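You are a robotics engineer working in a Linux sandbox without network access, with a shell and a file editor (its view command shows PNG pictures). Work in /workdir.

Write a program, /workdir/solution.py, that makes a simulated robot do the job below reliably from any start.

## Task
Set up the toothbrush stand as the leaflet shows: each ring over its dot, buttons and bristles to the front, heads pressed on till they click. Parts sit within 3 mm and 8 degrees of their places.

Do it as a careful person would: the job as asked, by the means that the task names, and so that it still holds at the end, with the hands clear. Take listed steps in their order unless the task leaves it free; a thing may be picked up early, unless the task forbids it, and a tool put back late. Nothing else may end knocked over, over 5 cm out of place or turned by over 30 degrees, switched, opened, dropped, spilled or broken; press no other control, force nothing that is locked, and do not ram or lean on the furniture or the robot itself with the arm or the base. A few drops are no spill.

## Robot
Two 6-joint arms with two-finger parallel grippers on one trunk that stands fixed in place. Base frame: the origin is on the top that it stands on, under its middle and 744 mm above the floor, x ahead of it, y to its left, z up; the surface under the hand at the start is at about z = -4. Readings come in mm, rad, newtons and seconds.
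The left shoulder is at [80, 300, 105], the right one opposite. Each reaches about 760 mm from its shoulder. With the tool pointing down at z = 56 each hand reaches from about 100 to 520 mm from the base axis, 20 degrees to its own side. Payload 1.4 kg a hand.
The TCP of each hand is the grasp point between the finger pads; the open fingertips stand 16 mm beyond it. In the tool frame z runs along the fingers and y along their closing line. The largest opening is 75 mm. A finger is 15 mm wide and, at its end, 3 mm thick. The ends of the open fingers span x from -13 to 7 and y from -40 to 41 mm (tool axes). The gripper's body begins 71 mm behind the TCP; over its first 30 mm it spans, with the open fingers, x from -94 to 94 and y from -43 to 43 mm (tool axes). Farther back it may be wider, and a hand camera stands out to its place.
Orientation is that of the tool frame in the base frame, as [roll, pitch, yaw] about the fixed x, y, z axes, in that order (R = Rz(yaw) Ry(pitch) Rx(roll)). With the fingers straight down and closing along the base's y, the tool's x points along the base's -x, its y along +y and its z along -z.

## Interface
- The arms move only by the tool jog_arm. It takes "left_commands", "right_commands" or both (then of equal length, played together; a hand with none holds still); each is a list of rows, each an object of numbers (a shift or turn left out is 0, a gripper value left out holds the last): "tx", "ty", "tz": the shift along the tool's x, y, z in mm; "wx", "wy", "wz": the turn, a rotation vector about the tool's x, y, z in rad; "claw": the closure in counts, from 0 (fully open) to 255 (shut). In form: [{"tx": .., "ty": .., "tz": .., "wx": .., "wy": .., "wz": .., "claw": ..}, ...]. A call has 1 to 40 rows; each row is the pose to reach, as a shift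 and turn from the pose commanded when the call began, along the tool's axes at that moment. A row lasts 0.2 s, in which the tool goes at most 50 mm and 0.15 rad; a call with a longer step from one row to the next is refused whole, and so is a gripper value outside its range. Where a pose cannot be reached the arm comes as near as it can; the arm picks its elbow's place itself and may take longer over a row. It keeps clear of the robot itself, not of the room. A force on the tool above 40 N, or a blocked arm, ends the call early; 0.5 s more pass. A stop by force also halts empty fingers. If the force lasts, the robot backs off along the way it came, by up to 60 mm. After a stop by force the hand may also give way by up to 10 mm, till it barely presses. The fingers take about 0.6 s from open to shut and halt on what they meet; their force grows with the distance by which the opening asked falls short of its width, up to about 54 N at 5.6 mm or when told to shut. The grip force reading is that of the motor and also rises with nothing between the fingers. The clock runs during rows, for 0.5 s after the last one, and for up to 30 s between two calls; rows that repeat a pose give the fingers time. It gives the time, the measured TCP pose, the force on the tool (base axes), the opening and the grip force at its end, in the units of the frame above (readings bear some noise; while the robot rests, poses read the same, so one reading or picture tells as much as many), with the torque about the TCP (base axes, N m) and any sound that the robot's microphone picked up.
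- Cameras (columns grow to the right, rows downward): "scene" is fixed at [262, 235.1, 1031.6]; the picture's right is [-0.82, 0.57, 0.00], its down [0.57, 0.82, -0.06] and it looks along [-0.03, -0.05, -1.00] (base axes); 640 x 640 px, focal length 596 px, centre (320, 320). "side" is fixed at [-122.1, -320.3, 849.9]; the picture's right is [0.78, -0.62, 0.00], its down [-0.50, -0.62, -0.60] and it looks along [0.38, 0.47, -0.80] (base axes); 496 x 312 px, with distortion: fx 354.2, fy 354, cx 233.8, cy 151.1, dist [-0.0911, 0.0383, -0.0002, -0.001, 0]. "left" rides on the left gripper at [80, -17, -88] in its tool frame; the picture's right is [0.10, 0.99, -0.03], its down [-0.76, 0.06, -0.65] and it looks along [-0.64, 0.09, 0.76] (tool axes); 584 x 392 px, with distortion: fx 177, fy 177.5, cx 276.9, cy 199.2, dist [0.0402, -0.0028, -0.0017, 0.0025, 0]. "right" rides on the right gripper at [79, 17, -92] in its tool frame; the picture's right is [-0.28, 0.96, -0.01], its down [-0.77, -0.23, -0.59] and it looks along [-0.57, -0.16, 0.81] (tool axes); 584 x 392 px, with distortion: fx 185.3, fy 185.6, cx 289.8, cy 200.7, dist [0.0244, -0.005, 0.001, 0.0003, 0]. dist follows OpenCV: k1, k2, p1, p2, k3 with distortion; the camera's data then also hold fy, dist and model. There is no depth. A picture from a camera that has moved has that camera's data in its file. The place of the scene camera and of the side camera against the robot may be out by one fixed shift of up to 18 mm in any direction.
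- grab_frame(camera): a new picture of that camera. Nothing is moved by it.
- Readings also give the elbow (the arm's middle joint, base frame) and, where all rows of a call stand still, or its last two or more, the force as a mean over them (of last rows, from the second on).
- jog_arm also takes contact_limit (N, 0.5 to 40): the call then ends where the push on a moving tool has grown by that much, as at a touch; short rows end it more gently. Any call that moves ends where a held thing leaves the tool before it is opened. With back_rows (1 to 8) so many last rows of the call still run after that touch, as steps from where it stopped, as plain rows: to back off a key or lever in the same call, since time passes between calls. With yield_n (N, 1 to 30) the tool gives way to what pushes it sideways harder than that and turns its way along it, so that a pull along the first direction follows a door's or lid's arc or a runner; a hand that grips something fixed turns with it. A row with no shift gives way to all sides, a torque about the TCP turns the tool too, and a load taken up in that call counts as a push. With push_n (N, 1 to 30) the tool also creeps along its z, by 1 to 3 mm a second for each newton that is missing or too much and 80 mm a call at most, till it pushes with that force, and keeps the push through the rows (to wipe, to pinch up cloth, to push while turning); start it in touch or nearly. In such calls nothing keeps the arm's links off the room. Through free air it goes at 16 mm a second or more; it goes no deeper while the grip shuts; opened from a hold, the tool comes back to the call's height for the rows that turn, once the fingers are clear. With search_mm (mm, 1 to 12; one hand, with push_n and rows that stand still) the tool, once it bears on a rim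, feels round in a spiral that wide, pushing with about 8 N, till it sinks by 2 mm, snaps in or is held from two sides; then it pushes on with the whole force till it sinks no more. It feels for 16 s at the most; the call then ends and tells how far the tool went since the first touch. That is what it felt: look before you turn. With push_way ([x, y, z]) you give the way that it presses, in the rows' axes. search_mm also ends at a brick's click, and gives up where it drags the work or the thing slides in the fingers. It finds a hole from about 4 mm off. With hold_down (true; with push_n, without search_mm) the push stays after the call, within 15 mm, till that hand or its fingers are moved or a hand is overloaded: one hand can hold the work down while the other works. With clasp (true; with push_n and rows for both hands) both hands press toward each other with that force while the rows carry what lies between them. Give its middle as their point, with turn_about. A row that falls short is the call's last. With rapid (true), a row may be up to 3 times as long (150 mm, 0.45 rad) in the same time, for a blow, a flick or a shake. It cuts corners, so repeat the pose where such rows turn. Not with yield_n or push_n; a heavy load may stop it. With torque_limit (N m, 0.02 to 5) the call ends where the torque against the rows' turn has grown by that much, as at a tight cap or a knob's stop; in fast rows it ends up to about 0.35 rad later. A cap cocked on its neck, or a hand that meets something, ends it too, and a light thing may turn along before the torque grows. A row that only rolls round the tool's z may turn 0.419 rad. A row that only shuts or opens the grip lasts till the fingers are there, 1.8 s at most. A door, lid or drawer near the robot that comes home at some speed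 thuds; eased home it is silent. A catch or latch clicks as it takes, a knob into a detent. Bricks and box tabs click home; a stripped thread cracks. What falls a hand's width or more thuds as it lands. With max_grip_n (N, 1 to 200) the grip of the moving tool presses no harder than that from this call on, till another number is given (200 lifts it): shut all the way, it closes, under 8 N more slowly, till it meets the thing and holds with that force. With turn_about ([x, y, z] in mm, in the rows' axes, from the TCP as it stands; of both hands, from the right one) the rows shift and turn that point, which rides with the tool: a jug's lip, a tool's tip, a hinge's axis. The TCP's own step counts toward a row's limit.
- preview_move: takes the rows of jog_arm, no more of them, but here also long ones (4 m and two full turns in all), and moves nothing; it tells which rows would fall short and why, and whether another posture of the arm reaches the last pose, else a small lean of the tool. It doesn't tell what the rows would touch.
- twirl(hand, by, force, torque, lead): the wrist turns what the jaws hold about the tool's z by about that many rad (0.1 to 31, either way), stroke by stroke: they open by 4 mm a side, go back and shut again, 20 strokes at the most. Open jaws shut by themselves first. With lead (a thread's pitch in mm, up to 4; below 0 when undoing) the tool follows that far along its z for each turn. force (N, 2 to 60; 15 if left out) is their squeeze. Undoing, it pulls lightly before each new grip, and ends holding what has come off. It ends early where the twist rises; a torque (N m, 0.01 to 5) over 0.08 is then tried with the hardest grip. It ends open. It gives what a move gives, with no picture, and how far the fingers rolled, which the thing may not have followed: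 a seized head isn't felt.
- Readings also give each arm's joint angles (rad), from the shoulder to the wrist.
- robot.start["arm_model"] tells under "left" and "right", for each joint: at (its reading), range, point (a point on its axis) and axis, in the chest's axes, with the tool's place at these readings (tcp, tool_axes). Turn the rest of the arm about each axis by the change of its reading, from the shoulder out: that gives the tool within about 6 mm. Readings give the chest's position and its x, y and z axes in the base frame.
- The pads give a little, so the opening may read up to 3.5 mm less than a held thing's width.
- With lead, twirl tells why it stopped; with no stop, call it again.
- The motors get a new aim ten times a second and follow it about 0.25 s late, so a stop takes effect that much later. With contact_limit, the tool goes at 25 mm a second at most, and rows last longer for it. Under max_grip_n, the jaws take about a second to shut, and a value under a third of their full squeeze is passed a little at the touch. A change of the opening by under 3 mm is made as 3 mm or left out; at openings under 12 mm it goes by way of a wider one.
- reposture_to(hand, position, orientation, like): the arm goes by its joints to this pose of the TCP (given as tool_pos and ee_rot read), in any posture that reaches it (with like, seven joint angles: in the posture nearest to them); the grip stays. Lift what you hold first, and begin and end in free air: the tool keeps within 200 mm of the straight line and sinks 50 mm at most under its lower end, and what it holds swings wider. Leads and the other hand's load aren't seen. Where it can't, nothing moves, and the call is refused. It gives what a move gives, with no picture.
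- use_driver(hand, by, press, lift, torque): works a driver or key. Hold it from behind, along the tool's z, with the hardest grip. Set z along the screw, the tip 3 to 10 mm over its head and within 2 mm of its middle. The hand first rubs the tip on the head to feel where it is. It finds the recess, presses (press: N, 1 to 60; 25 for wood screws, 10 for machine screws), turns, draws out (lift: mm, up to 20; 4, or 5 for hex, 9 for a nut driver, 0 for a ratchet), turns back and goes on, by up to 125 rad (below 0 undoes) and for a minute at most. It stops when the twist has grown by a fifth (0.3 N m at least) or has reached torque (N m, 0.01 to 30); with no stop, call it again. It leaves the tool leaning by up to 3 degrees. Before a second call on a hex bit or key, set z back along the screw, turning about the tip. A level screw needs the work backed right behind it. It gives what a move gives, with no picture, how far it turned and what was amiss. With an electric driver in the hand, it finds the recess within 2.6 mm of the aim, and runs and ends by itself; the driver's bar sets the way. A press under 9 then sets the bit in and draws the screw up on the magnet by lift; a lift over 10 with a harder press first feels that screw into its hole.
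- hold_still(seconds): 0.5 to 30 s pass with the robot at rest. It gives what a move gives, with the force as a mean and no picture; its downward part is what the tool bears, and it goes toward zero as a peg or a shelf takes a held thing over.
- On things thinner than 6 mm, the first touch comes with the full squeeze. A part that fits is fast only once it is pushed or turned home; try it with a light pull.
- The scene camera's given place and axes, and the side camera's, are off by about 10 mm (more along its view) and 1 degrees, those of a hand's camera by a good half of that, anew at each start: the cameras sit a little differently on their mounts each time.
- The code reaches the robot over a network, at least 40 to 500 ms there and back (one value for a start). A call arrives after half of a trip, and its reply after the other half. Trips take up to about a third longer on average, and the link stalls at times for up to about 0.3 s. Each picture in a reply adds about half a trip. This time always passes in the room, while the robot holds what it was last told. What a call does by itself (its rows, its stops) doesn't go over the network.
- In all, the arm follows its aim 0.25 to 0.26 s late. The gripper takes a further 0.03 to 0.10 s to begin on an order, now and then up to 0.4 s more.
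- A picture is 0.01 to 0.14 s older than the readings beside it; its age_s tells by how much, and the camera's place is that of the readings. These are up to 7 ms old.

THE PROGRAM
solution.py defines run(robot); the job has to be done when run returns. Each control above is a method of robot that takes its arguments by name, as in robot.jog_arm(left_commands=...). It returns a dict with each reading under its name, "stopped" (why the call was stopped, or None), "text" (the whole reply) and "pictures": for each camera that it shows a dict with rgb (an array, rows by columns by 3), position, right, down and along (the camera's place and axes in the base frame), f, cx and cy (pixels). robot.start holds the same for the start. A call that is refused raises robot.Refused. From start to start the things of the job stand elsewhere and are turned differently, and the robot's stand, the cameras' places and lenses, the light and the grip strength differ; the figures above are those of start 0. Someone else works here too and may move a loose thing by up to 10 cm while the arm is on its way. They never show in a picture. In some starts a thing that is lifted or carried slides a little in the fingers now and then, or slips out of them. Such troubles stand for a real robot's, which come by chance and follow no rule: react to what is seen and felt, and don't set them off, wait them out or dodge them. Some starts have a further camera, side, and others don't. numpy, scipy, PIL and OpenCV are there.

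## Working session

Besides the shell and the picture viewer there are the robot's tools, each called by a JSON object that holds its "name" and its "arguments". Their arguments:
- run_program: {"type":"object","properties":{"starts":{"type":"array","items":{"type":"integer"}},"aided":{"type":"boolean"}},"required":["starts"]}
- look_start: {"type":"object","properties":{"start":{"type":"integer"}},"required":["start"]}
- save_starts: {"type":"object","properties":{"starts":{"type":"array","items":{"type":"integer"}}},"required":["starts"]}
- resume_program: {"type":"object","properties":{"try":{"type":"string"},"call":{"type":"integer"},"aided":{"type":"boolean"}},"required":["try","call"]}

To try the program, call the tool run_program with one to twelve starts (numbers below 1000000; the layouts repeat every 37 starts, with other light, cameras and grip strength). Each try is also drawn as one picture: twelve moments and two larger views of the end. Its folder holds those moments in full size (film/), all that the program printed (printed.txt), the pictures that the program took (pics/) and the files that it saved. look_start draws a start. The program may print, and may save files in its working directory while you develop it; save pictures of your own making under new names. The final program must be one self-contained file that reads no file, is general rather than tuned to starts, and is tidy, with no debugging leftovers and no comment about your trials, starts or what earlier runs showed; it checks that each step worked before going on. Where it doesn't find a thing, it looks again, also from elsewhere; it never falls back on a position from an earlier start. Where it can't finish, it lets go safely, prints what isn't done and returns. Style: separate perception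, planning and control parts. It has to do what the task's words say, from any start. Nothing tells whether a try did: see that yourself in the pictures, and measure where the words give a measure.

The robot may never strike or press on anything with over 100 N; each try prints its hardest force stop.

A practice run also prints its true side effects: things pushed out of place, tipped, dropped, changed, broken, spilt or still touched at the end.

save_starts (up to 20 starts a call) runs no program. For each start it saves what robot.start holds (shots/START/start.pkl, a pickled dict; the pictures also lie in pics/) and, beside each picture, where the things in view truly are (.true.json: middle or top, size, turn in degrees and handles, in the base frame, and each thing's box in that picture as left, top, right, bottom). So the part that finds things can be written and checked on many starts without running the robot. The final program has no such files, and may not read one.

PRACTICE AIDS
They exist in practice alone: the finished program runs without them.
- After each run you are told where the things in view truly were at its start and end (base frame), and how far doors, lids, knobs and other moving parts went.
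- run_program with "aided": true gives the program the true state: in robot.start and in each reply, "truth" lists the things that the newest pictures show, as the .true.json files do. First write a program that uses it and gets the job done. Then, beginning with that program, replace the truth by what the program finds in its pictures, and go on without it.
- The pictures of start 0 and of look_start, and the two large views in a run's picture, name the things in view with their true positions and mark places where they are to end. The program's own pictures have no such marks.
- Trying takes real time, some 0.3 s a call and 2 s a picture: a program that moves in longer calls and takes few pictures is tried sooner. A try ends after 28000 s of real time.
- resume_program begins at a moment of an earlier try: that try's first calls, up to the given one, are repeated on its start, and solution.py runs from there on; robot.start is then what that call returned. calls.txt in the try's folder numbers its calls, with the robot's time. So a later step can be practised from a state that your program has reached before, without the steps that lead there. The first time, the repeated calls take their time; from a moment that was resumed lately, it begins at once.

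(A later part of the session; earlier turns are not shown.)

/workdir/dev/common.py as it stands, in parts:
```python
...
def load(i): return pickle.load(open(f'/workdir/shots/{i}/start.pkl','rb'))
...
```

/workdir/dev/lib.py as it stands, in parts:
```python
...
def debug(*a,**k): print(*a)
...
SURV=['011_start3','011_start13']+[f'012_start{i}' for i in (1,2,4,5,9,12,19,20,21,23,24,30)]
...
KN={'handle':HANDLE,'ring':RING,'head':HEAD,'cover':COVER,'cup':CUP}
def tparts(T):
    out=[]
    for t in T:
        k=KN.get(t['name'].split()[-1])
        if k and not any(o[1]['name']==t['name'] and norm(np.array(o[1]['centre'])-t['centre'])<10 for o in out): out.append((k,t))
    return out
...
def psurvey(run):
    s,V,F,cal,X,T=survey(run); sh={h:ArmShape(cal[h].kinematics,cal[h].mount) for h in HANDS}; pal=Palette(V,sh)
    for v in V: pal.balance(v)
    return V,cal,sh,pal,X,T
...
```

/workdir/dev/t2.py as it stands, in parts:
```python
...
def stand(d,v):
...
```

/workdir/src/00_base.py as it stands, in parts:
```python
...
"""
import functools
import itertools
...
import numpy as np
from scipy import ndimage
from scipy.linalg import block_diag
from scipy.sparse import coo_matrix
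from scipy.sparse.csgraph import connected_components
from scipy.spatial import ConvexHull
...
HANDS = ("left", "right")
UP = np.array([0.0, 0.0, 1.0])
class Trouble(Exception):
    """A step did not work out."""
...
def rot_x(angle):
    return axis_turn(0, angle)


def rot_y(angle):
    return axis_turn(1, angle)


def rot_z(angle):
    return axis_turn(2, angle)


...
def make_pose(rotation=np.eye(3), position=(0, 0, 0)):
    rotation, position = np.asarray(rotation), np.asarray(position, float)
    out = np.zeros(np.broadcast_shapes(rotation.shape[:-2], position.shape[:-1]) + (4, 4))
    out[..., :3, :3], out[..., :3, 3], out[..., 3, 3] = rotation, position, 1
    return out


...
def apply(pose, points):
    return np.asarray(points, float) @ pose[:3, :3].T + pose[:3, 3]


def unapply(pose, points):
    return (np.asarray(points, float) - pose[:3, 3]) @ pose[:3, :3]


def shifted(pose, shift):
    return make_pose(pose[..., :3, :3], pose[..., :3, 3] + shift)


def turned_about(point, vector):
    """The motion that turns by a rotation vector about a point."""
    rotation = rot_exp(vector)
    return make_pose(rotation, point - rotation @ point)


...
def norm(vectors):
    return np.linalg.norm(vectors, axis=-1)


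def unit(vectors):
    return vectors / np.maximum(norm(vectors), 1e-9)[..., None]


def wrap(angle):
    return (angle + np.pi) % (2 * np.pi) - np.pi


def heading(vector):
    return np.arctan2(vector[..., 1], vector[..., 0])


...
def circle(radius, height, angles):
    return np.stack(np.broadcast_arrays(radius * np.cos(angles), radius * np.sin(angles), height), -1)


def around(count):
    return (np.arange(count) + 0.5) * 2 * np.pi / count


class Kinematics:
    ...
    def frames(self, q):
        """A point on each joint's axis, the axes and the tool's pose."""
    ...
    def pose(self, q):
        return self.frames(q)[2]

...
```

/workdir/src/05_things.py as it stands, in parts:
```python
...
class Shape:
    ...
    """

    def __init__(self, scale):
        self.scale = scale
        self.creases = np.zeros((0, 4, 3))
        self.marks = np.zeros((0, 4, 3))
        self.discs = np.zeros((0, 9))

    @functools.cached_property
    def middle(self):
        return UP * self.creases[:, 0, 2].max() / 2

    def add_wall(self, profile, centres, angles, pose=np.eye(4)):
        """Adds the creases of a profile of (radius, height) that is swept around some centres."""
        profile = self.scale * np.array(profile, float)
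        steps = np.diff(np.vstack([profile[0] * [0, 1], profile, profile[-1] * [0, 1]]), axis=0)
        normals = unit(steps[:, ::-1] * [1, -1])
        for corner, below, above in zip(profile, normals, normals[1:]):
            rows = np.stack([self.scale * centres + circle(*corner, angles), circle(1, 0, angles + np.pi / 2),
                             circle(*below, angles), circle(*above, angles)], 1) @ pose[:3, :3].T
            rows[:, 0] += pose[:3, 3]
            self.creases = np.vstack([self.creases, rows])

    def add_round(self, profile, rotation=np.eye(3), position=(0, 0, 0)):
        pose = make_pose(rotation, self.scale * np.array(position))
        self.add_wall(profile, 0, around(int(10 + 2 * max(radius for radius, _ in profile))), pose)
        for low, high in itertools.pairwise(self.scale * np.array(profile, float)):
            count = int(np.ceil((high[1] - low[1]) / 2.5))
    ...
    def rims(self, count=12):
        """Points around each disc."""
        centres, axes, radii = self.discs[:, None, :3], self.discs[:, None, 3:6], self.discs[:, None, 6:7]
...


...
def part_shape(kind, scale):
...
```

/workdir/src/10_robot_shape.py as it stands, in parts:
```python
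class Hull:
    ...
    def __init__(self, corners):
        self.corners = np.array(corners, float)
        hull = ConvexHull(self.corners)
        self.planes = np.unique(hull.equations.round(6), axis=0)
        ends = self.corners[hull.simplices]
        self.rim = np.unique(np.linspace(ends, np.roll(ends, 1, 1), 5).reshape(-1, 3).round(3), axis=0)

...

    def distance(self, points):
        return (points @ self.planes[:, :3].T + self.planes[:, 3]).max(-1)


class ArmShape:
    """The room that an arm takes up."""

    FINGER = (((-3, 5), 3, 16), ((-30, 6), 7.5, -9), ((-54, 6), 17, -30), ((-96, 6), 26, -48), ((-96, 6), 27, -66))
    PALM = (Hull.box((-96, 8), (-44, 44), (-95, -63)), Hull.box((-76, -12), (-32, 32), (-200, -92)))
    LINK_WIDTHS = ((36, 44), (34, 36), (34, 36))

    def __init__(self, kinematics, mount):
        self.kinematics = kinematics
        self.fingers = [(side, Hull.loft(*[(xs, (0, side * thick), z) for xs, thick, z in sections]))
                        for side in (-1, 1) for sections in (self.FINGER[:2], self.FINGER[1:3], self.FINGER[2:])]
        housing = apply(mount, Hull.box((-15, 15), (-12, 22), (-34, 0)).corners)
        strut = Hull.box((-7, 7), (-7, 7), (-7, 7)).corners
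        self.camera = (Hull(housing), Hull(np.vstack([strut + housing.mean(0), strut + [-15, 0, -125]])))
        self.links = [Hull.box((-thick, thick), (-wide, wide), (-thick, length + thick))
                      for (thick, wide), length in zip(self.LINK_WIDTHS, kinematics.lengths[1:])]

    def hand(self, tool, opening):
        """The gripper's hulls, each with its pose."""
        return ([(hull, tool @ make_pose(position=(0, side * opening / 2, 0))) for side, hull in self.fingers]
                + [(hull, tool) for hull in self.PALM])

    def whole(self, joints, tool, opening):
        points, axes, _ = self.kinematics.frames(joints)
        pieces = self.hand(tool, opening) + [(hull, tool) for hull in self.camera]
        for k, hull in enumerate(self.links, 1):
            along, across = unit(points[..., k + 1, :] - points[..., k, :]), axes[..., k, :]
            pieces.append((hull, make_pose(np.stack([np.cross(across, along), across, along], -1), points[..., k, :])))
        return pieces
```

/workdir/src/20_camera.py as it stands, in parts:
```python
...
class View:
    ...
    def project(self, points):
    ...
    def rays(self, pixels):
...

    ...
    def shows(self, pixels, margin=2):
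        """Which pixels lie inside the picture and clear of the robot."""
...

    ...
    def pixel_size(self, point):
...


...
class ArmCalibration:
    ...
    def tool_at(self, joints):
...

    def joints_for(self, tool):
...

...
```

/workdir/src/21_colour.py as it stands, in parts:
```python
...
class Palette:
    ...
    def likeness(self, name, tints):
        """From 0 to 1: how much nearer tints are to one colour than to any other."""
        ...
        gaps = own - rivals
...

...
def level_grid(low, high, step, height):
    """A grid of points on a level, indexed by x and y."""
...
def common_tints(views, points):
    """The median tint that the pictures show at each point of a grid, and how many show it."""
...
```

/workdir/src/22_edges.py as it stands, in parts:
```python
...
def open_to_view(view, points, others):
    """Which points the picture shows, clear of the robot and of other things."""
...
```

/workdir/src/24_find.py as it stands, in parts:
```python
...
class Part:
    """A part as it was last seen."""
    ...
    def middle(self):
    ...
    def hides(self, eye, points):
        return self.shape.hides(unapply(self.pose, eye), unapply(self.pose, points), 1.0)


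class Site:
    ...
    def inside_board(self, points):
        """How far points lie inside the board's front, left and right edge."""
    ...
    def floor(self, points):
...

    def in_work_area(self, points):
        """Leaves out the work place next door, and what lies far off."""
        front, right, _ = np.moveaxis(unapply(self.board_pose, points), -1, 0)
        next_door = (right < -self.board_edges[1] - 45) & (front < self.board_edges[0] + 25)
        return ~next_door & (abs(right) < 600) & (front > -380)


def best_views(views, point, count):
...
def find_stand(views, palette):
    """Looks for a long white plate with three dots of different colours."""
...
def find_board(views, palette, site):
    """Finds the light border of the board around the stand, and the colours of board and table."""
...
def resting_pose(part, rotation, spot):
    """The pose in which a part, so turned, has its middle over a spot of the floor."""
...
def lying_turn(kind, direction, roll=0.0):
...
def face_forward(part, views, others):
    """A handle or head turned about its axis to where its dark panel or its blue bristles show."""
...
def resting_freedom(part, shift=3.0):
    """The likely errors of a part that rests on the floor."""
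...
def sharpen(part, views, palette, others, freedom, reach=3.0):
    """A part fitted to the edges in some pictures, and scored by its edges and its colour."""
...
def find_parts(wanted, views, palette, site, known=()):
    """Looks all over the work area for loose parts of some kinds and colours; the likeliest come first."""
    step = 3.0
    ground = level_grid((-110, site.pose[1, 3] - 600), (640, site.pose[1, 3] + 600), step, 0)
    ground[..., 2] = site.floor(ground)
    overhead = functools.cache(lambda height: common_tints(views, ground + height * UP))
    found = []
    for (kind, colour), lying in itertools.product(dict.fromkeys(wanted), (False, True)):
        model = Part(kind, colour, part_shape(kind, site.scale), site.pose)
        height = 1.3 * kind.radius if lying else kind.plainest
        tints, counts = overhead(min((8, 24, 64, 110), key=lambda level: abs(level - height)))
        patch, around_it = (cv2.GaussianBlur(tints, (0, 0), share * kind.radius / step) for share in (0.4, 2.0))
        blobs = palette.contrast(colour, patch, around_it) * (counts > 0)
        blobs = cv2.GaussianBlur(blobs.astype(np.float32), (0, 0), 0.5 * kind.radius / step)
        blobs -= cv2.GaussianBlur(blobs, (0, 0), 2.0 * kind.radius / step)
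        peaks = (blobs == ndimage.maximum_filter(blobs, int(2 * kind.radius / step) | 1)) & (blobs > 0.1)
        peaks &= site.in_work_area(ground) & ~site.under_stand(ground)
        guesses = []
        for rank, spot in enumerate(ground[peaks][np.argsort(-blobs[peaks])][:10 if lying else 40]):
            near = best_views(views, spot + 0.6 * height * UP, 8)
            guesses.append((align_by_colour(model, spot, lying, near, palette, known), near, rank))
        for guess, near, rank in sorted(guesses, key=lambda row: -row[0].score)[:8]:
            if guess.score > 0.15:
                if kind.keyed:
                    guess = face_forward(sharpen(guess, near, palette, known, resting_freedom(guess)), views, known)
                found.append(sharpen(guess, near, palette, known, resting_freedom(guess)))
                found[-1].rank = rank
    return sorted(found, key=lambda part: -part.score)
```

View /workdir/pics/a.png

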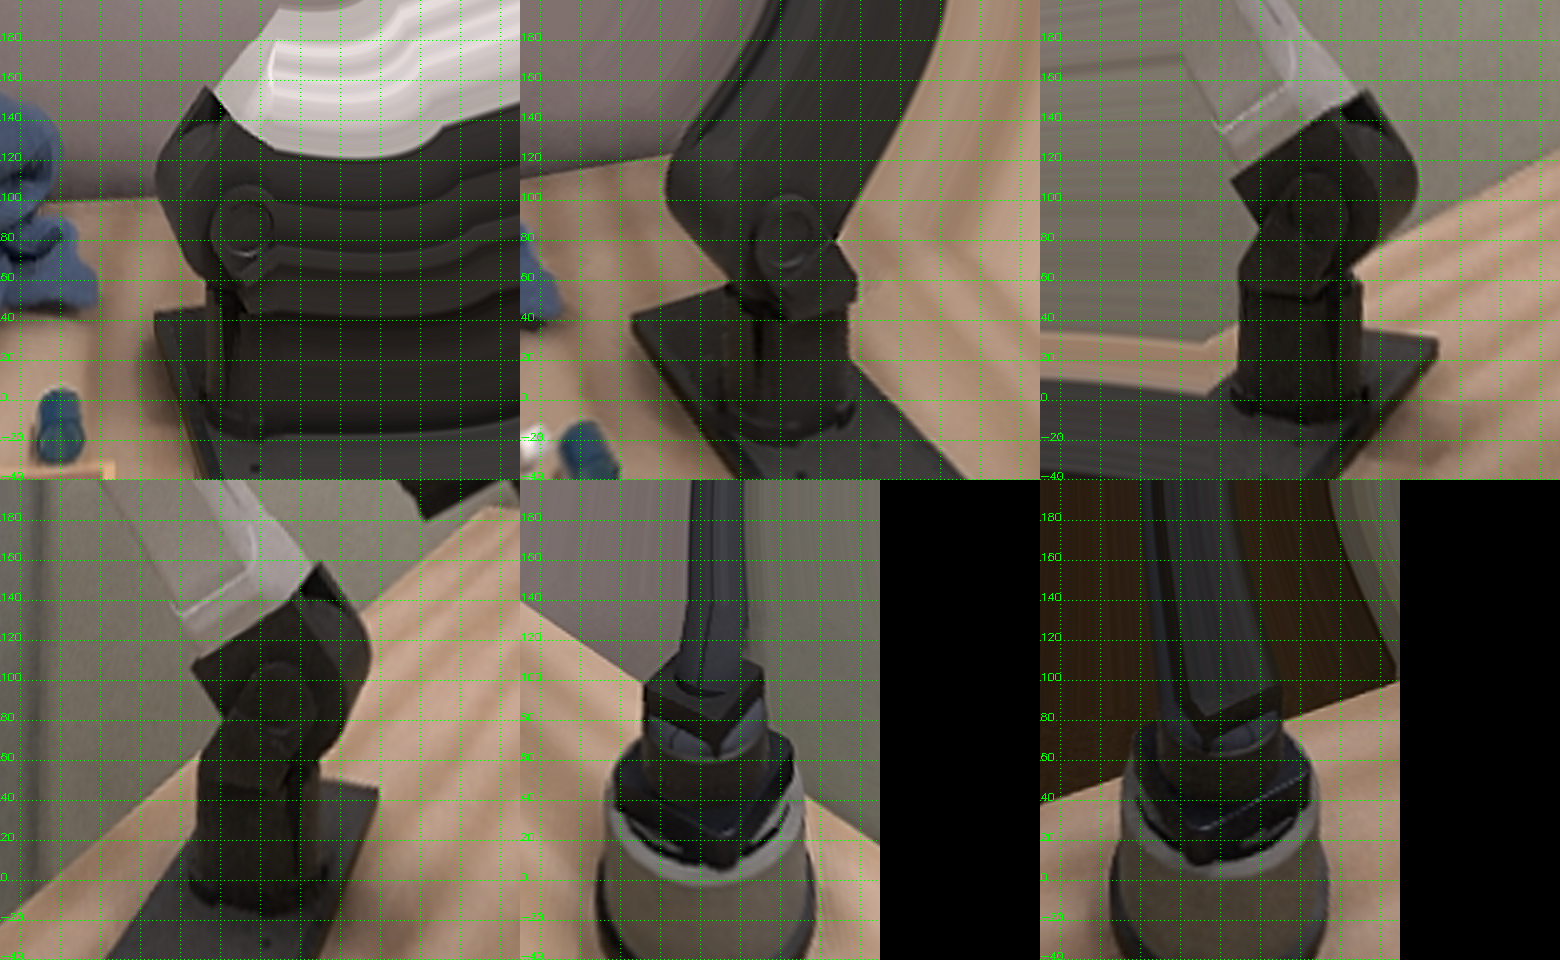

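View /workdir/pics/b.png

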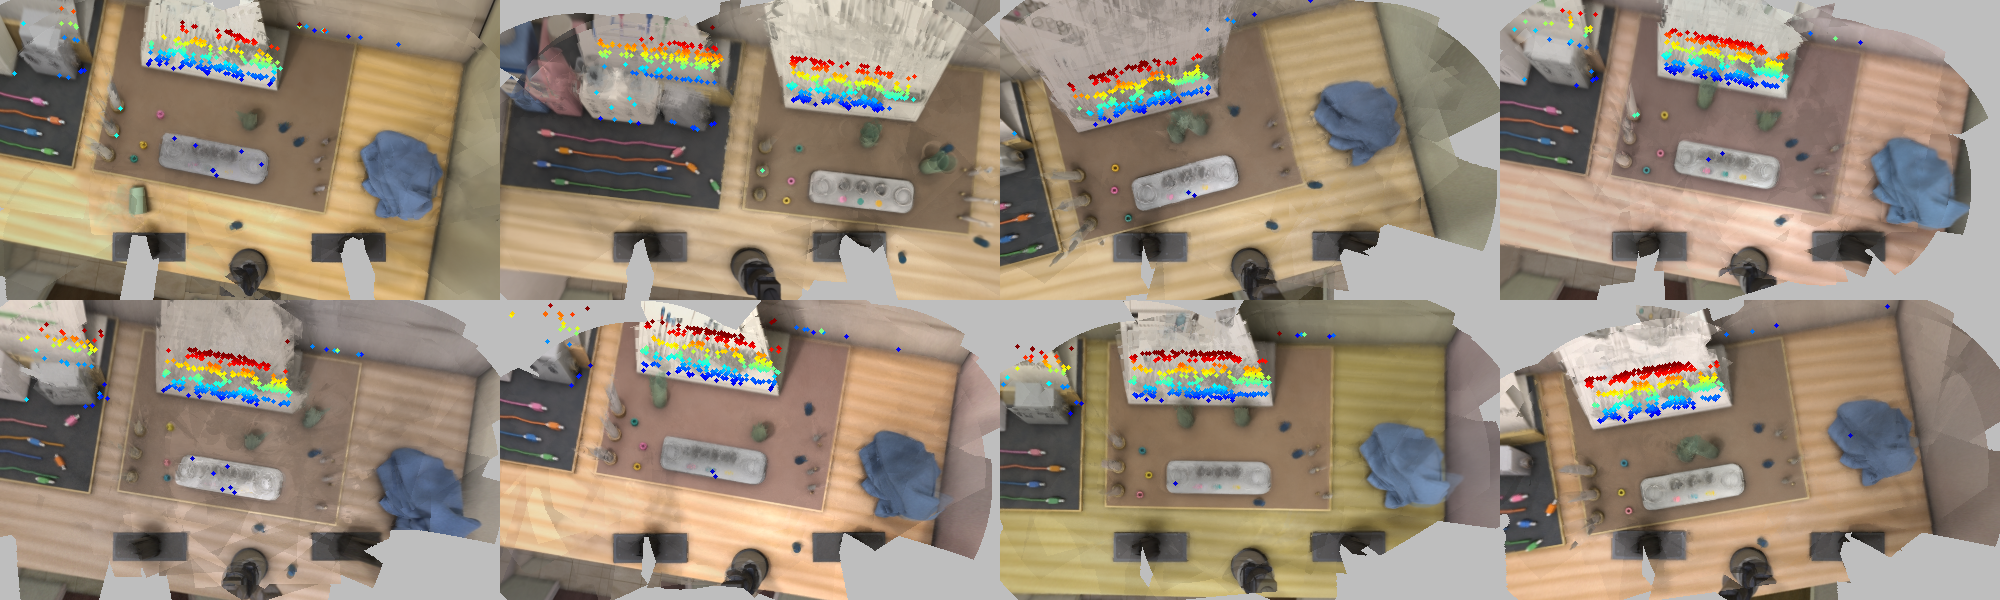

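```bash
cd /workdir
cat > src/26_scene.py <<'E'


# ======================================================================================
# Perception: what is known of the work place
# ======================================================================================

class Scene:
    """The site, the parts found so far, and whatever else stands around."""

    SURE, LIKELY = 0.5, 0.3

    def __init__(self, site, palette):
        self.site, self.palette = site, palette
        self.kit = ([(CUP, "mint")] * 2 + [(HANDLE, "white")] * 3 + [(HEAD, "white")] * 3 + [(COVER, "blue")] * 3
                    + [(RING, colour) for colour in site.dot_colours])
        self.parts = []
        self.clutter = []

    def others(self, part):
        return [other for other in self.parts if other is not part]

    def missing(self):
        wanted = list(self.kit)
        for part in self.parts:
            wanted.remove((part.kind, part.colour))
        return wanted

    def is_new(self, guess):
        """Whether a guess is of a missing sort and leaves room for the known parts."""
        return (guess.kind, guess.colour) in self.missing() and not any(guess.overlaps(part) for part in self.parts)

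    def discover(self, views):
        """Adds the missing parts that the pictures show for sure, and returns the doubtful guesses."""
        guesses = find_parts(self.missing(), views, self.palette, self.site, self.parts)
        doubtful, count = [], len(self.parts)
        for guess in filter(self.is_new, guesses):
            guess = self.settle_on_floor(guess, best_views(views, guess.middle, 8))
            (self.parts if guess.score > self.SURE else doubtful).append(guess)
        if self.missing() and len(self.parts) > count:
            return self.discover(views)
        return [guess for guess in doubtful if guess.score > self.LIKELY]

    def settle_on_floor(self, part, views):
        """The best of the ways in which a part can rest where it was seen: either end up, or lying either way."""
        others = [other for other in self.others(part) if not other.overlaps(part)]
        spot = np.r_[part.middle[:2], self.site.floor(part.middle)]
        direction = heading(part.pose[:3, 2])
        turns = ([lying_turn(part.kind, direction + flip) for flip in (0, np.pi)] if part.lying
                 else [np.eye(3), rot_x(np.pi)][:1 + (part.kind in (COVER, CUP))])
        choices = []
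        for turn in turns:
            choice = replace(part, pose=resting_pose(part, turn, spot))
            if part.kind.keyed:
                choice = face_forward(sharpen(choice, views, self.palette, others, resting_freedom(choice)), views, others)
            choices.append(sharpen(choice, views, self.palette, others, resting_freedom(choice)))
        debug("   rest", part, [round(choice.score, 2) for choice in choices])
        return max(choices, key=lambda choice: choice.score - 0.1 * (choice.pose[2, 2] < -0.7))

    def out_of_place(self, view):
        """The parts that a picture should show plainly, but does not."""
        gone = []
        for part in self.parts:
            points = apply(part.pose, part.shape.outline(unapply(part.pose, view.eye), marks=False)[0])
            if (view.pixel_size(part.middle) < 1.8 and len(points) > 5
                    and open_to_view(view, points, self.others(part)).mean() > 0.7
                    and sharpen(part, [view], self.palette, self.others(part), 2 * np.eye(6, 3)).score < 0.15):
                gone.append(part)
        return gone

    def map_clutter(self, views, landmarks):
        """Notes, as outlines with heights, the leaflet, the handles' holders and other things nearby."""
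        site, level = self.site, self.site.pose[2, 3]
        local = unapply(site.pose, landmarks)
        loose = np.array([norm(landmarks[:, :2] - part.middle[:2]) < 45 for part in self.parts]).any(0)
        raised = (local[:, 2] > 15) & ~loose
        behind = raised & (site.inside_board(landmarks) > 0) & (local[:, 0] < -190)
        self.clutter = [(point + circle(35, 0, around(8)), point[2] + 15)
                        for point in landmarks[raised & ~site.in_work_area(landmarks) & ~behind]]
        self.clutter += [(part.middle + circle(20, 0, around(12)), level + 13) for part in self.parts
                         if part.kind is HANDLE and not part.lying]
        slope, foot = stats.siegelslopes(local[behind, 0], local[behind, 2])
        sheet = local[behind & (abs(local[:, 0] - foot - slope * local[:, 2]) < 5)]
        left, right = sheet[:, 1].min() - 35, sheet[:, 1].max() + 35
        for height in np.arange(0, sheet[:, 2].max() + 30, 6):
            strip = itertools.product((foot + slope * height, foot + slope * height - 150), (left, right), (0,))
            self.clutter.append((apply(site.pose, list(strip)), level + height + 6))
        ground = level_grid((-110, site.pose[1, 3] - 660), (640, site.pose[1, 3] + 660), 6, level + 15)
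        tints, counts = common_tints(views, ground)
        cloth = ndimage.binary_opening((self.palette.likeness("blue", tints) > 0.5) & (counts > 0), iterations=4)
        depths = 6 * ndimage.distance_transform_edt(cloth)
        self.clutter += [(point + circle(5, 0, around(4)), level + min(15 + depth, 60))
                         for point, depth in zip(ground[cloth], depths[cloth])]
E
python - <<'E'
p='/workdir/src/24_find.py'; s=open(p).read()
s=s.replace('''        return self.shape.hides(unapply(self.pose, eye), unapply(self.pose, points), 1.0)
''','''        rays, offset = unit(points - eye), self.middle - eye
        if (norm(np.cross(rays, offset)) > self.shape.middle[2] + self.kind.radius).all():
            return np.zeros(len(points), bool)
        return self.shape.hides(unapply(self.pose, eye), unapply(self.pose, points), 1.0)

    def overlaps(self, other):
        mine, theirs = (apply(part.pose, part.shape.discs[:, :3]) for part in (self, other))
        return (norm(mine[:, None] - theirs) < 0.6 * (self.shape.discs[:, 6:7] + other.shape.discs[:, 6])).any()
''')
s=s.replace('''        blobs = cv2.GaussianBlur(blobs.astype''','''        for part in known:
            blobs *= norm(ground[..., :2] - part.middle[:2]) > part.kind.radius
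        blobs = cv2.GaussianBlur(blobs.astype''')
s=s.replace('''    def in_work_area(self, points):
        """Leaves out the work place next door, and what lies far off."""
        front, right, _ = np.moveaxis(unapply(self.board_pose, points), -1, 0)
        next_door = (right < -self.board_edges[1] - 45) & (front < self.board_edges[0] + 25)
        return ~next_door & (abs(right) < 600) & (front > -380)
''','''    def far_off(self, points):
        """Which points lie so far from the board that walls may stand there."""
        return (self.inside_board(points) < -240) | (unapply(self.board_pose, points)[..., 0] < -380)

    def in_work_area(self, points):
        """Leaves out the work place next door, and what lies far off."""
        front, right, _ = np.moveaxis(unapply(self.board_pose, points), -1, 0)
        return ~self.far_off(points) & ((right > -self.board_edges[1] - 45) | (front > self.board_edges[0] + 25))
''')
open(p,'w').write(s)
p='/workdir/src/00_base.py'; s=open(p).read()
s=s.replace("from scipy import ndimage\n","from scipy import ndimage, stats\n").replace("import connected_components","import connected_components, dijkstra")
s=s.replace("    return np.asarray(points, float) @ pose[:3, :3].T + pose[:3, 3]\n",'''    return np.asarray(points, float) @ pose[:3, :3].T + pose[:3, 3]


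def apply_all(poses, points):
    """A cloud of points under each of several poses."""
    return np.float32(points) @ np.float32(poses[:, :3, :3]).swapaxes(1, 2) + np.float32(poses[:, None, :3, 3])
''')
open(p,'w').write(s)
p='/workdir/src/10_robot_shape.py'; s=open(p).read()
s=s.replace('''        hull = ConvexHull(self.corners)
        self.planes = np.unique(hull.equations.round(6), axis=0)
        ends = self.corners[hull.simplices]
''','''        self.faces = ConvexHull(self.corners)
        ends = self.corners[self.faces.simplices]
''')
s=s.replace('''    def distance(self, points):
        return (points @ self.planes[:, :3].T + self.planes[:, 3]).max(-1)
''','''    @functools.cache
    def skin(self, spacing, padding):
        """Points all over the surface, some way out from it."""
        points = []
        for (first, *rest), plane in zip(self.corners[self.faces.simplices], self.faces.equations):
            shares = np.linspace(0, 1, int(2 * norm(rest - first).max() / spacing) + 2)
            shares = np.array([pair for pair in itertools.product(shares, shares) if sum(pair) < 1.001])
            points.append(first + shares @ (rest - first) + padding * plane[:3])
        points = np.vstack(points)
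        points = points[np.argsort(-norm(points - self.corners.mean(0)))]
        return points[np.unique(np.floor(points / spacing), axis=0, return_index=True)[1]]
''')
s=s.replace('''    def __init__(self, kinematics, mount):
        self.kinematics = kinematics
''','''    SKINS = ((4, 0), (7, 0), (9, 1)) * 2 + ((11, 2),) * 2 + ((8, 3),) * 2 + ((18, 6),) * 3

    def __init__(self, kinematics, mount):
        self.kinematics = kinematics
''').replace("(34, 36))\n\n    SKINS","(34, 36))\n    SKINS")
s+='''
    def skin(self, joints, tools, opening):
        """For several postures, points on the hand and on the links beyond the shoulder."""
        pieces = self.whole(joints, tools, opening)
        clouds = [hull.skin(*fineness) for (hull, _), fineness in zip(pieces, self.SKINS)]
        clouds[-3] = clouds[-3][clouds[-3][:, 2] > 130]
        clouds = [apply_all(poses, cloud) for (_, poses), cloud in zip(pieces, clouds)]
        return np.concatenate(clouds[:-3], 1), np.concatenate(clouds[-3:], 1)

    def gap_to_links(self, joints, points):
        """For several postures, how far points keep from the upper arm and the forearm."""
        ends = np.float32(self.kinematics.frames(joints)[0][:, None])
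        gaps = []
        for k in (1, 2):
            offsets, link = points - ends[:, :, k], ends[:, :, k + 1] - ends[:, :, k]
            shares = np.clip((offsets * link).sum(2) / (link ** 2).sum(2), 0, 1)
            gaps.append(norm(offsets - shares[..., None] * link).min(1) - max(self.LINK_WIDTHS[k - 1]))
        return np.minimum(*gaps)
'''
open(p,'w').write(s)
E
cat > src/30_plan.py <<'E'


# ======================================================================================
# Planning: free room, paths, viewpoints and grips
# ======================================================================================

class Terrain:
    """The heights of all that stands around, grown by several margins."""

    STEP, LOW, HIGH = 2.0, np.array([-400, -1050]), np.array([900, 1050])
    MARGINS = np.array([0, 2, 4, 6, 8, 12, 16, 22])
    TALL = 2000

    def __init__(self, scene):
        self.scene = scene
        site, ground = scene.site, level_grid(self.LOW, self.HIGH, self.STEP, 0)
        self.floor = np.float32(site.floor(ground))
        at_home = (abs(ground[..., 1]) < 440) & (ground[..., 0] < 440)
        self.fixed = np.float32(np.select([site.far_off(ground) & ~at_home, ~site.in_work_area(ground)],
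                                          [self.TALL, self.floor + 130], -self.TALL))
        robot = [(circle(radius, 0, around(16)), top) for radius, top in ((58, 50), (36, 105), (30, self.TALL))]
        for foot in ((60, 300, 0), (60, -300, 0)):
            robot += [(foot + circle(1, 0, around(4)) * [57, 150, 0], 5), (foot + circle(40, 0, around(16)), 120)]
        self.fixed = np.maximum(self.fixed, self.paint(robot + scene.clutter))
        self.layers = None

    def paint(self, slabs):
        heights = np.full(self.floor.shape, -self.TALL, np.float32)
        for outline, top in sorted(slabs, key=lambda slab: slab[1]):
            cells = np.int32(16 * (outline[:, :2] - self.LOW) / self.STEP)[:, ::-1].copy()
            cv2.fillConvexPoly(heights, cv2.convexHull(cells), float(top), shift=4)
        return heights

    def with_things(self, parts, clouds=()):
        """The terrain with the stand, some parts and some convex clouds of points on it."""
        site = self.scene.site
        clouds = list(clouds) + [apply(site.pose, site.shape.creases[:, 0])]
        for spots, size in ((SOCKETS, SOCKET_SIZE), (CUP_SEATS, CUP_SEAT_SIZE)):
            clouds += list(apply(site.pose, site.scale * (spots[:, None] + circle(*size, around(16)))))
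        for part in parts:
            clouds += list(apply(part.pose, part.shape.rims()))
        terrain = copy.copy(self)
        heights = np.maximum(self.fixed, self.paint([(cloud, cloud[:, 2].max() + 1) for cloud in clouds]))
        layers = []
        for margin in range(2, self.MARGINS[-1] + 1, 2):
            brush = cv2.MORPH_RECT if margin % 4 == 0 else cv2.MORPH_CROSS
            heights = cv2.dilate(heights, cv2.getStructuringElement(brush, (3, 3)))
            if margin in self.MARGINS:
                layers.append(heights.ravel() + margin)
        terrain.layers = np.array(layers)
        return terrain

    def room(self, clouds):
        """For each cloud of points, the margin that it keeps from things and its height over the floor."""
        index = np.clip(np.rint((clouds[..., :2] - np.float32(self.LOW)) / self.STEP).astype(np.int32),
                        0, np.int32(self.floor.shape) - 1)
        cells, heights = index[..., 0] * self.floor.shape[1] + index[..., 1], clouds[..., 2]
        close = heights <= self.layers[-1][cells]
        passed = np.full(cells.shape, len(self.layers), np.int8)
        passed[close] = (heights[close] > self.layers[:, cells[close]]).sum(0)
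        return self.MARGINS[passed.min(1)], (heights - self.floor.ravel()[cells]).min(1)


class Reach:
    """What one arm can do in a terrain, with a given opening and load. The load is a cloud in the tool's frame."""

    LEVERS = np.array([380, 330, 330, 220, 170, 100])

    def __init__(self, calibration, shape, terrain, opening, load=None):
        self.calibration, self.kinematics = calibration, calibration.kinematics
        self.shape, self.terrain, self.opening, self.load = shape, terrain, opening, load
        self.random = np.random.default_rng(0)

    def room(self, joints):
        """For each posture, the margin that the arm keeps from things and its height over the floor."""
        margins, heights = np.zeros(len(joints)), np.zeros(len(joints))
        for first in range(0, len(joints), 200):
            batch = slice(first, first + 200)
            tools = self.calibration.tool_at(joints[batch])
            hand, links = self.shape.skin(joints[batch], tools, self.opening)
            if self.load is not None:
                hand = np.concatenate([hand, apply_all(tools, self.load)], 1)
            margins[batch], heights[batch] = self.terrain.room(np.concatenate([hand, links], 1))
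            margins[batch] *= self.shape.gap_to_links(joints[batch], hand[:, ::5]) > 12
        return margins, heights

    def clearance(self, joints):
        return np.minimum(*self.room(joints))

    def travel(self, first, second):
        return norm((first - second) * self.LEVERS)

    def detours(self, joints):
        """Postures above a posture, with the hand tipped outward as its height needs."""
        tool, outward = self.calibration.tool_at(joints), circle(1, 0, joints[0])
        poses = [shifted(turned_about(tool[:3, 3], tip * np.cross(outward, UP)) @ tool, rise * UP - back * outward)
                 for rise, tip, back in itertools.product((40, 90, 150, 220), (0, 0.3, 0.6), (0, 70))]
        return np.vstack([self.calibration.joints_for(np.array(poses)), np.r_[joints[0], PARKED[1:]]])

    def path(self, start, goal):
        """The shortest chain of postures that keeps well clear; near its ends it may be as close as they are."""
        scattered = self.random.uniform([0, -0.9, 0.8, 0.4, -0.8, -1.5], [1, 0.5, 2.2, 1.45, 0.8, 1.5], (30, 6))
        scattered[:, 0] = start[0] + scattered[:, 0] * (goal[0] - start[0])
        stops = np.vstack([self.detours(start), self.detours(goal), self.detours((start + goal) / 2), scattered])
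        stops = stops[self.kinematics.slack(stops) > 0.04]
        ends = np.array([start, goal])
        close = self.clearance(ends)

        def is_clear(joints, gain):
            away = self.travel(joints[:, None], ends)
            needed = np.minimum(close - 3 - 10 * (close <= 0) + gain * away, self.terrain.MARGINS[-1] * min(1, 5 * gain))
            return self.clearance(joints) >= needed.min(1)

        for gain in (0.2, 0.08, 0.03):
            nodes = np.vstack([ends, stops[is_clear(stops, gain)]])
            costs, checked = self.travel(nodes[:, None], nodes) + 40, set()
            for _ in range(250):
                parents = dijkstra(costs, indices=1, return_predecessors=True)[1]
                if parents[0] < 0:
                    break
                chain = [0]
                while chain[-1] != 1:
                    chain.append(parents[chain[-1]])
                for a, b in (pair for pair in itertools.pairwise(chain) if pair not in checked):
                    if not is_clear(np.linspace(nodes[a], nodes[b], int(costs[a, b] / 10)), gain).all():
                        costs[a, b] = costs[b, a] = np.inf
                        break
                    checked.add((a, b))
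                else:
                    return nodes[chain[1:]]
        raise Trouble("there is no clear way for the arm")

    def viewpoint(self, lens, here, target, size, liking):
        """The best posture from which the camera sees a ball around a target, with its cost.

        The liking gives costs for offsets from the target to the camera.
        """
        count, pick = 5000, self.random.uniform
        rotations = (rot_z(heading(target - self.kinematics.base) + pick(-0.7, 0.7, count))
                     @ rot_y(np.pi - pick(-0.5, 1.3, count)) @ rot_x(pick(-0.9, 0.9, count)) @ rot_z(pick(-1.9, 1.9, count)))
        distances = np.exp(pick(np.log(65), np.log(420), count))
        spots = lens.eye + lens.rays(pick(0.12, 0.88, (count, 2)) * lens.size) * distances[:, None]
        ball = size * np.vstack([np.eye(3), -np.eye(3), np.zeros(3)])
        framed = lens.shows(lens.project(spots[:, None] + ball), 8).all(1)
        tools = make_pose(rotations, target - np.einsum("nij,nj->ni", rotations, spots))
        joints = self.calibration.joints_for(tools)
        offsets = (tools @ lens.pose)[:, :3, 3] - target
        off_centre = norm((lens.project(spots) - lens.centre) / lens.focal)
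        costs = liking(offsets) + self.travel(joints, here) / 1500 + 0.25 * off_centre ** 2
        order = np.flatnonzero(framed & (self.kinematics.slack(joints) > 0.08))
        order = order[np.argsort(costs[order])][:400]
        steps = np.linspace((1.5 * size + 10) / distances[order], 1, 40, axis=1)
        good = ((self.clearance(joints[order]) >= 16)
                & (self.terrain.room(target + steps[..., None] * offsets[order, None])[0] > 0))
        return (costs[order[good][0]], joints[order[good][0]]) if good.any() else (np.inf, None)


@dataclass(frozen=True)
class Hold:
    """How a kind of part is held: the height on its axis, how far beyond the TCP that point lies,
    the squeeze, the usual lean of the hand, and how deep the part goes into its seat."""
    height: float
    depth: float
    squeeze: float
    lean: float
    plunge: float


HOLDS = {HANDLE: Hold(90, 6, 200, 0.35, 22), RING: Hold(4.5, 13.5, 15, 0.3, 29), HEAD: Hold(22, 7, 200, 0.3, 20),
         COVER: Hold(18, 8, 10, 0.4, 25), CUP: Hold(64, 0, 15, 0.3, 8)}
LEANS, BEARINGS = np.radians(np.arange(-180, 180, 6)), np.radians(np.arange(0, 360, 7.5))
PARKED = np.array([0, -0.6, 1.7, 1.3, 0, 0])
HOVER = 9.0


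def open_width(part):
    return 2 * max(part.kind.radius * part.shape.scale, 9.5) + 14


def all_grips(part):
    """Tool poses in a part's frame, by lean and bearing; the fingers close across its axis."""
    hold = HOLDS[part.kind]
    rotations = rot_z(BEARINGS) @ rot_y(np.pi - LEANS)[:, None]
    depth = max(hold.depth, 19 - part.kind.radius) if part.lying else hold.depth
    return make_pose(rotations, hold.height * part.shape.scale * UP - depth * rotations[..., 2])


def grip_costs(reach, part, pose, rise):
    """How awkward each grip is with a part in a pose, and lifted from there; infinite where it cannot be done."""
    tools = pose @ all_grips(part)
    joints, lifted = (reach.calibration.joints_for(shifted(tools, height * UP)) for height in (0, rise))
    slack = np.minimum(reach.kinematics.slack(joints), reach.kinematics.slack(lifted))
    slant = abs(tools[..., 2, 1])
    able = (slack > 0.06) & (tools[..., 2, 2] < 0.3) & (slant < 0.25) & (reach.travel(joints, lifted) < 40 + 4 * rise)
    margins, heights = reach.room(joints[able])
    costs = np.full(able.shape, np.inf)
    costs[able] = np.where((margins > 0) & (heights > 0.7), 12 / np.maximum(margins, 1) ** 1.5, np.inf)
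    costs[able] += 0.04 / slack[able] + 3 * slant[able] + 0.1 * joints[able, 4] ** 2
    return costs + (norm(pose[:2, 3] - reach.kinematics.base[:2]) / 600) ** 4


@dataclass
class Transfer:
    """A plan to move a part: the tool's pose in the part's frame, and the turn that the part is left with."""
    cost: float
    grip: np.ndarray
    spin: float


def best_transfer(part, taking, putting, keep_facing):
    """Pairs the costs of taking and of putting down. A keyed part should arrive facing the right way."""
    spins = wrap(BEARINGS[None] - BEARINGS[:, None])
    costs = (taking[:, :, None] + putting[:, None] + keep_facing * (2.5 * (abs(spins) > 0.01) + 0.8 * abs(spins))
             + 0.8 * abs(LEANS - HOLDS[part.kind].lean)[:, None, None])
    lean, take, put = np.unravel_index(costs.argmin(), costs.shape)
    return Transfer(costs.min(), all_grips(part)[lean, take], spins[take, put])


def standoff(reach, tool):
    """A posture from which the open hand can slide to a tool pose along a straight line."""
    back = unit(tool[:3, 2] * [-1, -1, 0] + 0.01 * tool[:3, 0])
    best_cost, best = np.inf, None
    for direction in (-tool[:3, 2], UP, unit(back + UP), back):
        distances = np.arange(0, 121, 6.0)
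        joints = reach.calibration.joints_for(shifted(tool, distances[:, None] * direction))
        joints = joints[np.logical_and.accumulate(reach.kinematics.slack(joints) > 0.03)]
        margins, heights = reach.room(joints)
        for k in range(4, len(joints)):
            squeezed = (margins[:k] < min(margins[0], 4)).any()
            cost = distances[k] / 60 + 16 / max(min(margins[k], heights[k], 16), 0.1) + 20 * squeezed
            if cost < best_cost:
                best_cost, best = cost, joints[k]
    if best is None:
        raise Trouble("there is no room to draw the hand back")
    return best
E
sed -i 's/^import functools$/import copy\nimport functools/' src/00_base.py
cd dev; cat >> lib.py <<'E'
def pscene(run):
    V,cal,sh,pal,X,T=psurvey(run); site=find_stand(V,pal); find_board(V,pal,site); S=Scene(site,pal); f=f'/workdir/dev/cache/{run}_parts.pkl'
    if not os.path.exists(f):
        D=S.discover(V)
        for d in D:
            if S.is_new(d): print('doubt',d,d.middle,d.score); S.parts.append(d)
        pickle.dump([(p.kind.name,p.colour,p.pose,p.score) for p in S.parts],open(f,'wb'))
    S.parts=[Part(KN[n],c,part_shape(KN[n],site.scale),P,sc) for n,c,P,sc in pickle.load(open(f,'rb'))]; S.map_clutter(V,X)
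    return V,cal,sh,S,T
E
cat > t33.py <<'E'
import lib; from lib import *
import time
lib.debug=lambda *a: (len(a[2])>1 and abs(a[2][0]-a[2][1])<.12) and print(*a)
for r in SURV[int(sys.argv[1])::2]:
    t0=time.time(); V,cal,sh,S,T=pscene(r); TP=tparts(T)
    print(r,'%.0fs'%(time.time()-t0),len(S.parts),len(TP),'worst',max(min(norm(p.middle-t['centre']) for k,t in TP if k is p.kind) for p in S.parts).round(1),[(str(p),p.pose[:3,2]) for p in S.parts if p.pose[2,2]<.9])
    t0=time.time(); G=Terrain(S); o=''
    for p in S.parts:
        TT=G.with_things(S.others(p)); best=[]
        seat=S.site.spot(CUP_SEATS[0] if p.kind is CUP else SOCKETS[1]+UP*{HANDLE:0,RING:125,HEAD:134,COVER:183}[p.kind])
        for h in HANDS:
            R=Reach(cal[h],sh[h],TT,open_width(p)); x=best_transfer(p,grip_costs(R,p,p.pose,25),grip_costs(R,p,seat,HOLDS[p.kind].plunge+HOVER),p.kind.keyed); best.append((x.cost,h,x))
        c,h,x=min(best,key=lambda a:a[0]); o+=' | %s %s %.1f l%.1f'%(p.kind.name[:2],h[0],c,np.arctan2(-x.grip[2,0],-x.grip[2,2]))+(' s%.1f'%x.spin if p.kind.keyed and x.spin else '')
    print(o,'%.0fs'%(time.time()-t0))
E
export OMP_NUM_THREADS=1; python t33.py 0 > o0.txt 2>&1 & python t33.py 1 > o1.txt 2>&1; wait; cat o0.txt o1.txt
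```

```text
   rest blue cover [np.float64(0.92), np.float64(0.95)]
   rest blue cover [np.float64(0.91), np.float64(0.93)]
   rest blue cover [np.float64(0.84), np.float64(0.86)]
011_start3 31s 14 14 worst 7.9 [('mint cup', array([-0.99, -0.08,  0.08]))]
 | ri l inf l-3.1 | co l inf l-3.1 | co l inf l-3.1 | cu l inf l-3.1 | ri l inf l-3.1 | ri l inf l-3.1 | co l inf l-3.1 | he l inf l-3.1 | he l inf l-3.1 | ha l inf l-3.1 | cu l inf l-3.1 | he l inf l-3.1 | ha l inf l-3.1 | ha l inf l-3.1 4s
   rest blue cover [np.float64(0.86), np.float64(0.85)]
   rest blue cover [np.float64(0.87), np.float64(0.86)]
   rest blue cover [np.float64(0.82), np.float64(0.83)]
012_start1 32s 14 14 worst 6.7 []
 | ri l inf l-3.1 | ri l inf l-3.1 | co l inf l-3.1 | co l inf l-3.1 | ri l inf l-3.1 | co l inf l-3.1 | he l inf l-3.1 | he l inf l-3.1 | cu l inf l-3.1 | he l inf l-3.1 | ha l inf l-3.1 | ha l inf l-3.1 | ha l inf l-3.1 | cu l inf l-3.1 4s
   rest blue cover [np.float64(0.83), np.float64(0.84)]
   rest blue cover [np.float64(0.77), np.float64(0.79)]
   rest blue cover [np.float64(0.68), np.float64(0.71)]
012_start4 29s 14 14 worst 5.0 []
 | ri l inf l-3.1 | ri l inf l-3.1 | co l inf l-3.1 | he l inf l-3.1 | he l inf l-3.1 | ri l inf l-3.1 | co l inf l-3.1 | ha l inf l-3.1 | he l inf l-3.1 | ha l inf l-3.1 | co l inf l-3.1 | ha l inf l-3.1 | cu l inf l-3.1 | cu l inf l-3.1 4s
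   rest blue cover [np.float64(0.85), np.float64(0.87)]
   rest blue cover [np.float64(0.86), np.float64(0.89)]
   rest blue cover [np.float64(0.8), np.float64(0.77)]
012_start9 34s 14 14 worst 6.1 []
 | ri l inf l-3.1 | ri l inf l-3.1 | co l inf l-3.1 | co l inf l-3.1 | cu l inf l-3.1 | he l inf l-3.1 | ha l inf l-3.1 | ha l inf l-3.1 | co l inf l-3.1 | he l inf l-3.1 | ri l inf l-3.1 | ha l inf l-3.1 | he l inf l-3.1 | cu l inf l-3.1 4s
   rest blue cover [np.float64(0.92), np.float64(0.95)]
   rest blue cover [np.float64(0.9), np.float64(0.92)]
   rest blue cover [np.float64(0.88), np.float64(0.91)]
012_start19 33s 14 14 worst 6.6 [('blue cover', array([-0.06, -1.  , -0.01]))]
 | ri l inf l-3.1 | co l inf l-3.1 | ri l inf l-3.1 | co l inf l-3.1 | co l inf l-3.1 | cu l inf l-3.1 | ri l inf l-3.1 | ha l inf l-3.1 | cu l inf l-3.1 | ha l inf l-3.1 | he l inf l-3.1 | he l inf l-3.1 | he l inf l-3.1 | ha l inf l-3.1 4s
   rest blue cover [np.float64(0.92), np.float64(0.91)]
   rest blue cover [np.float64(0.88), np.float64(0.86)]
   rest blue cover [np.float64(0.81), np.float64(0.8)]
   rest white handle [np.float64(0.31), np.float64(0.2)]
   rest white handle [np.float64(0.25), np.float64(0.2)]
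   rest white handle [np.float64(0.18), np.float64(0.11)]
   rest white handle [np.float64(0.31), np.float64(0.2)]
   rest white handle [np.float64(0.21), np.float64(0.18)]
   rest white handle [np.float64(0.25), np.float64(0.2)]
   rest white handle [np.float64(0.18), np.float64(0.11)]
doubt white handle [210.29 345.65  73.47] 0.46836777367866067
012_start21 56s 14 14 worst 5.9 []
 | ri l inf l-3.1 | co l inf l-3.1 | ri l inf l-3.1 | co l inf l-3.1 | he l inf l-3.1 | he l inf l-3.1 | he l inf l-3.1 | cu l 1.2 l0.6 | co l inf l-3.1 | cu l 0.9 l0.6 | ha l inf l-3.1 | ri l inf l-3.1 | ha l 5.6 l0.8 s-1.0 | ha l inf l-3.1 4s
   rest blue cover [np.float64(0.74), np.float64(0.71)]
   rest blue cover [np.float64(0.68), np.float64(0.64)]
   rest blue cover [np.float64(0.76), np.float64(0.76)]
012_start24 32s 14 14 worst 7.1 []
 | ri l inf l-3.1 | ri l inf l-3.1 | cu l inf l-3.1 | he l inf l-3.1 | he l inf l-3.1 | ri l inf l-3.1 | he l inf l-3.1 | ha l inf l-3.1 | co l inf l-3.1 | ha l inf l-3.1 | co l inf l-3.1 | cu l inf l-3.1 | ha l inf l-3.1 | co l inf l-3.1 4s
   rest blue cover [np.float64(0.73), np.float64(0.83)]
   rest blue cover [np.float64(0.67), np.float64(0.74)]
   rest blue cover [np.float64(0.76), np.float64(0.77)]
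011_start13 22s 14 14 worst 6.8 []
 | ri l inf l-3.1 | he l inf l-3.1 | ha l inf l-3.1 | ri l inf l-3.1 | cu l inf l-3.1 | co l inf l-3.1 | ri l inf l-3.1 | cu l inf l-3.1 | ha l inf l-3.1 | co l inf l-3.1 | co l inf l-3.1 | he l inf l-3.1 | he l inf l-3.1 | ha l inf l-3.1 3s
   rest blue cover [np.float64(0.89), np.float64(0.93)]
   rest blue cover [np.float64(0.85), np.float64(0.88)]
   rest blue cover [np.float64(0.68), np.float64(0.72)]
012_start2 31s 14 14 worst 4.3 []
 | ri l inf l-3.1 | co l inf l-3.1 | ri l inf l-3.1 | ri l inf l-3.1 | co l inf l-3.1 | ha l inf l-3.1 | cu l inf l-3.1 | he l inf l-3.1 | cu l inf l-3.1 | ha l inf l-3.1 | he l inf l-3.1 | ha l inf l-3.1 | co l inf l-3.1 | he l inf l-3.1 4s
   rest blue cover [np.float64(0.91), np.float64(0.93)]
   rest blue cover [np.float64(0.86), np.float64(0.87)]
   rest blue cover [np.float64(0.66), np.float64(0.69)]
012_start5 34s 14 14 worst 7.2 []
 | ri l inf l-3.1 | co l inf l-3.1 | ri l inf l-3.1 | cu l inf l-3.1 | co l inf l-3.1 | ri l inf l-3.1 | cu l inf l-3.1 | ha l inf l-3.1 | he l inf l-3.1 | ha l inf l-3.1 | he l inf l-3.1 | he l inf l-3.1 | co l inf l-3.1 | ha l inf l-3.1 4s
   rest blue cover [np.float64(0.86), np.float64(0.88)]
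   rest blue cover [np.float64(0.8), np.float64(0.81)]
   rest blue cover [np.float64(0.75), np.float64(0.83)]
012_start12 29s 14 14 worst 7.2 []
 | ri l inf l-3.1 | co l inf l-3.1 | co r 2.0 l0.7 | he r 1.7 l0.7 | he r 1.8 l0.7 | cu r 2.4 l0.8 | co l inf l-3.1 | ha l inf l-3.1 | cu r 3.3 l0.7 | ha l inf l-3.1 | ri l inf l-3.1 | he r 1.4 l0.6 | ri l inf l-3.1 | ha l inf l-3.1 4s
   rest blue cover [np.float64(0.88), np.float64(0.88)]
   rest blue cover [np.float64(0.86), np.float64(0.87)]
   rest blue cover [np.float64(0.81), np.float64(0.81)]
012_start20 34s 14 14 worst 5.3 []
 | ri l inf l-3.1 | ri l inf l-3.1 | co l inf l-3.1 | cu l inf l-3.1 | co l inf l-3.1 | he l inf l-3.1 | he l inf l-3.1 | cu l inf l-3.1 | ha l inf l-3.1 | co l inf l-3.1 | he l inf l-3.1 | ha l inf l-3.1 | ri l inf l-3.1 | ha l inf l-3.1 3s
   rest blue cover [np.float64(0.8), np.float64(0.84)]
   rest blue cover [np.float64(0.58), np.float64(0.59)]
   rest white head [np.float64(0.41), np.float64(0.34)]
   rest blue cover [np.float64(0.44), np.float64(0.51)]
   rest white head [np.float64(0.36), np.float64(0.38)]
   rest blue cover [np.float64(0.29), np.float64(0.18)]
   rest blue cover [np.float64(0.31), np.float64(0.31)]
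   rest white head [np.float64(0.29), np.float64(0.3)]
   rest blue cover [np.float64(0.25), np.float64(0.24)]
   rest blue cover [np.float64(0.26), np.float64(0.21)]
   rest blue cover [np.float64(0.25), np.float64(0.27)]
   rest white head [np.float64(0.28), np.float64(0.25)]
   rest white head [np.float64(0.15), np.float64(0.21)]
   rest white head [np.float64(0.18), np.float64(0.19)]
   rest blue cover [np.float64(0.2), np.float64(0.22)]
   rest blue cover [np.float64(0.22), np.float64(0.23)]
   rest blue cover [np.float64(0.17), np.float64(0.06)]
   rest blue cover [np.float64(0.0), np.float64(0.11)]
   rest white head [np.float64(0.41), np.float64(0.34)]
   rest blue cover [np.float64(0.44), np.float64(0.51)]
   rest white head [np.float64(0.4), np.float64(0.32)]
   rest white head [np.float64(0.35), np.float64(0.38)]
   rest white head [np.float64(0.33), np.float64(0.39)]
   rest blue cover [np.float64(0.29), np.float64(0.18)]
   rest blue cover [np.float64(0.31), np.float64(0.31)]
   rest white head [np.float64(0.29), np.float64(0.3)]
   rest blue cover [np.float64(0.25), np.float64(0.23)]
   rest blue cover [np.float64(0.26), np.float64(0.21)]
   rest blue cover [np.float64(0.25), np.float64(0.27)]
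   rest blue cover [np.float64(0.26), np.float64(0.24)]
   rest white head [np.float64(0.21), np.float64(0.21)]
   rest white head [np.float64(0.28), np.float64(0.25)]
   rest blue cover [np.float64(0.22), np.float64(0.23)]
   rest blue cover [np.float64(0.17), np.float64(0.06)]
   rest white head [np.float64(0.2), np.float64(0.2)]
   rest blue cover [np.float64(0.2), np.float64(0.15)]
   rest blue cover [np.float64(0.0), np.float64(0.11)]
doubt white head [ 230.98 -568.17   31.65] 0.4673444944006013
doubt white head [ 285.58 -593.96   30.95] 0.47819962496598023
doubt blue cover [ 104.17 -440.41    0.61] 0.4431036207462427
012_start23 55s 14 14 worst 6.9 []
 | ri l inf l-3.1 | co l inf l-3.1 | ri l inf l-3.1 | ha l inf l-3.1 | ha l inf l-3.1 | cu l inf l-3.1 | ha r 11.2 l1.3 s3.0 | cu l inf l-3.1 | ri l inf l-3.1 | co l inf l-3.1 | he l inf l-3.1 | he l inf l-3.1 | he l inf l-3.1 | co l inf l-3.1 4s
   rest blue cover [np.float64(0.92), np.float64(0.87)]
   rest blue cover [np.float64(0.9), np.float64(0.93)]
   rest blue cover [np.float64(0.83), np.float64(0.84)]
012_start30 32s 14 14 worst 5.6 [('blue cover', array([-1.  ,  0.07,  0.  ]))]
 | ri l inf l-3.1 | co l inf l-3.1 | co l inf l-3.1 | cu l inf l-3.1 | ri l inf l-3.1 | cu l inf l-3.1 | co l inf l-3.1 | ri l inf l-3.1 | he l inf l-3.1 | he l inf l-3.1 | he l inf l-3.1 | ha l inf l-3.1 | ha l inf l-3.1 | ha l inf l-3.1 4s
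```

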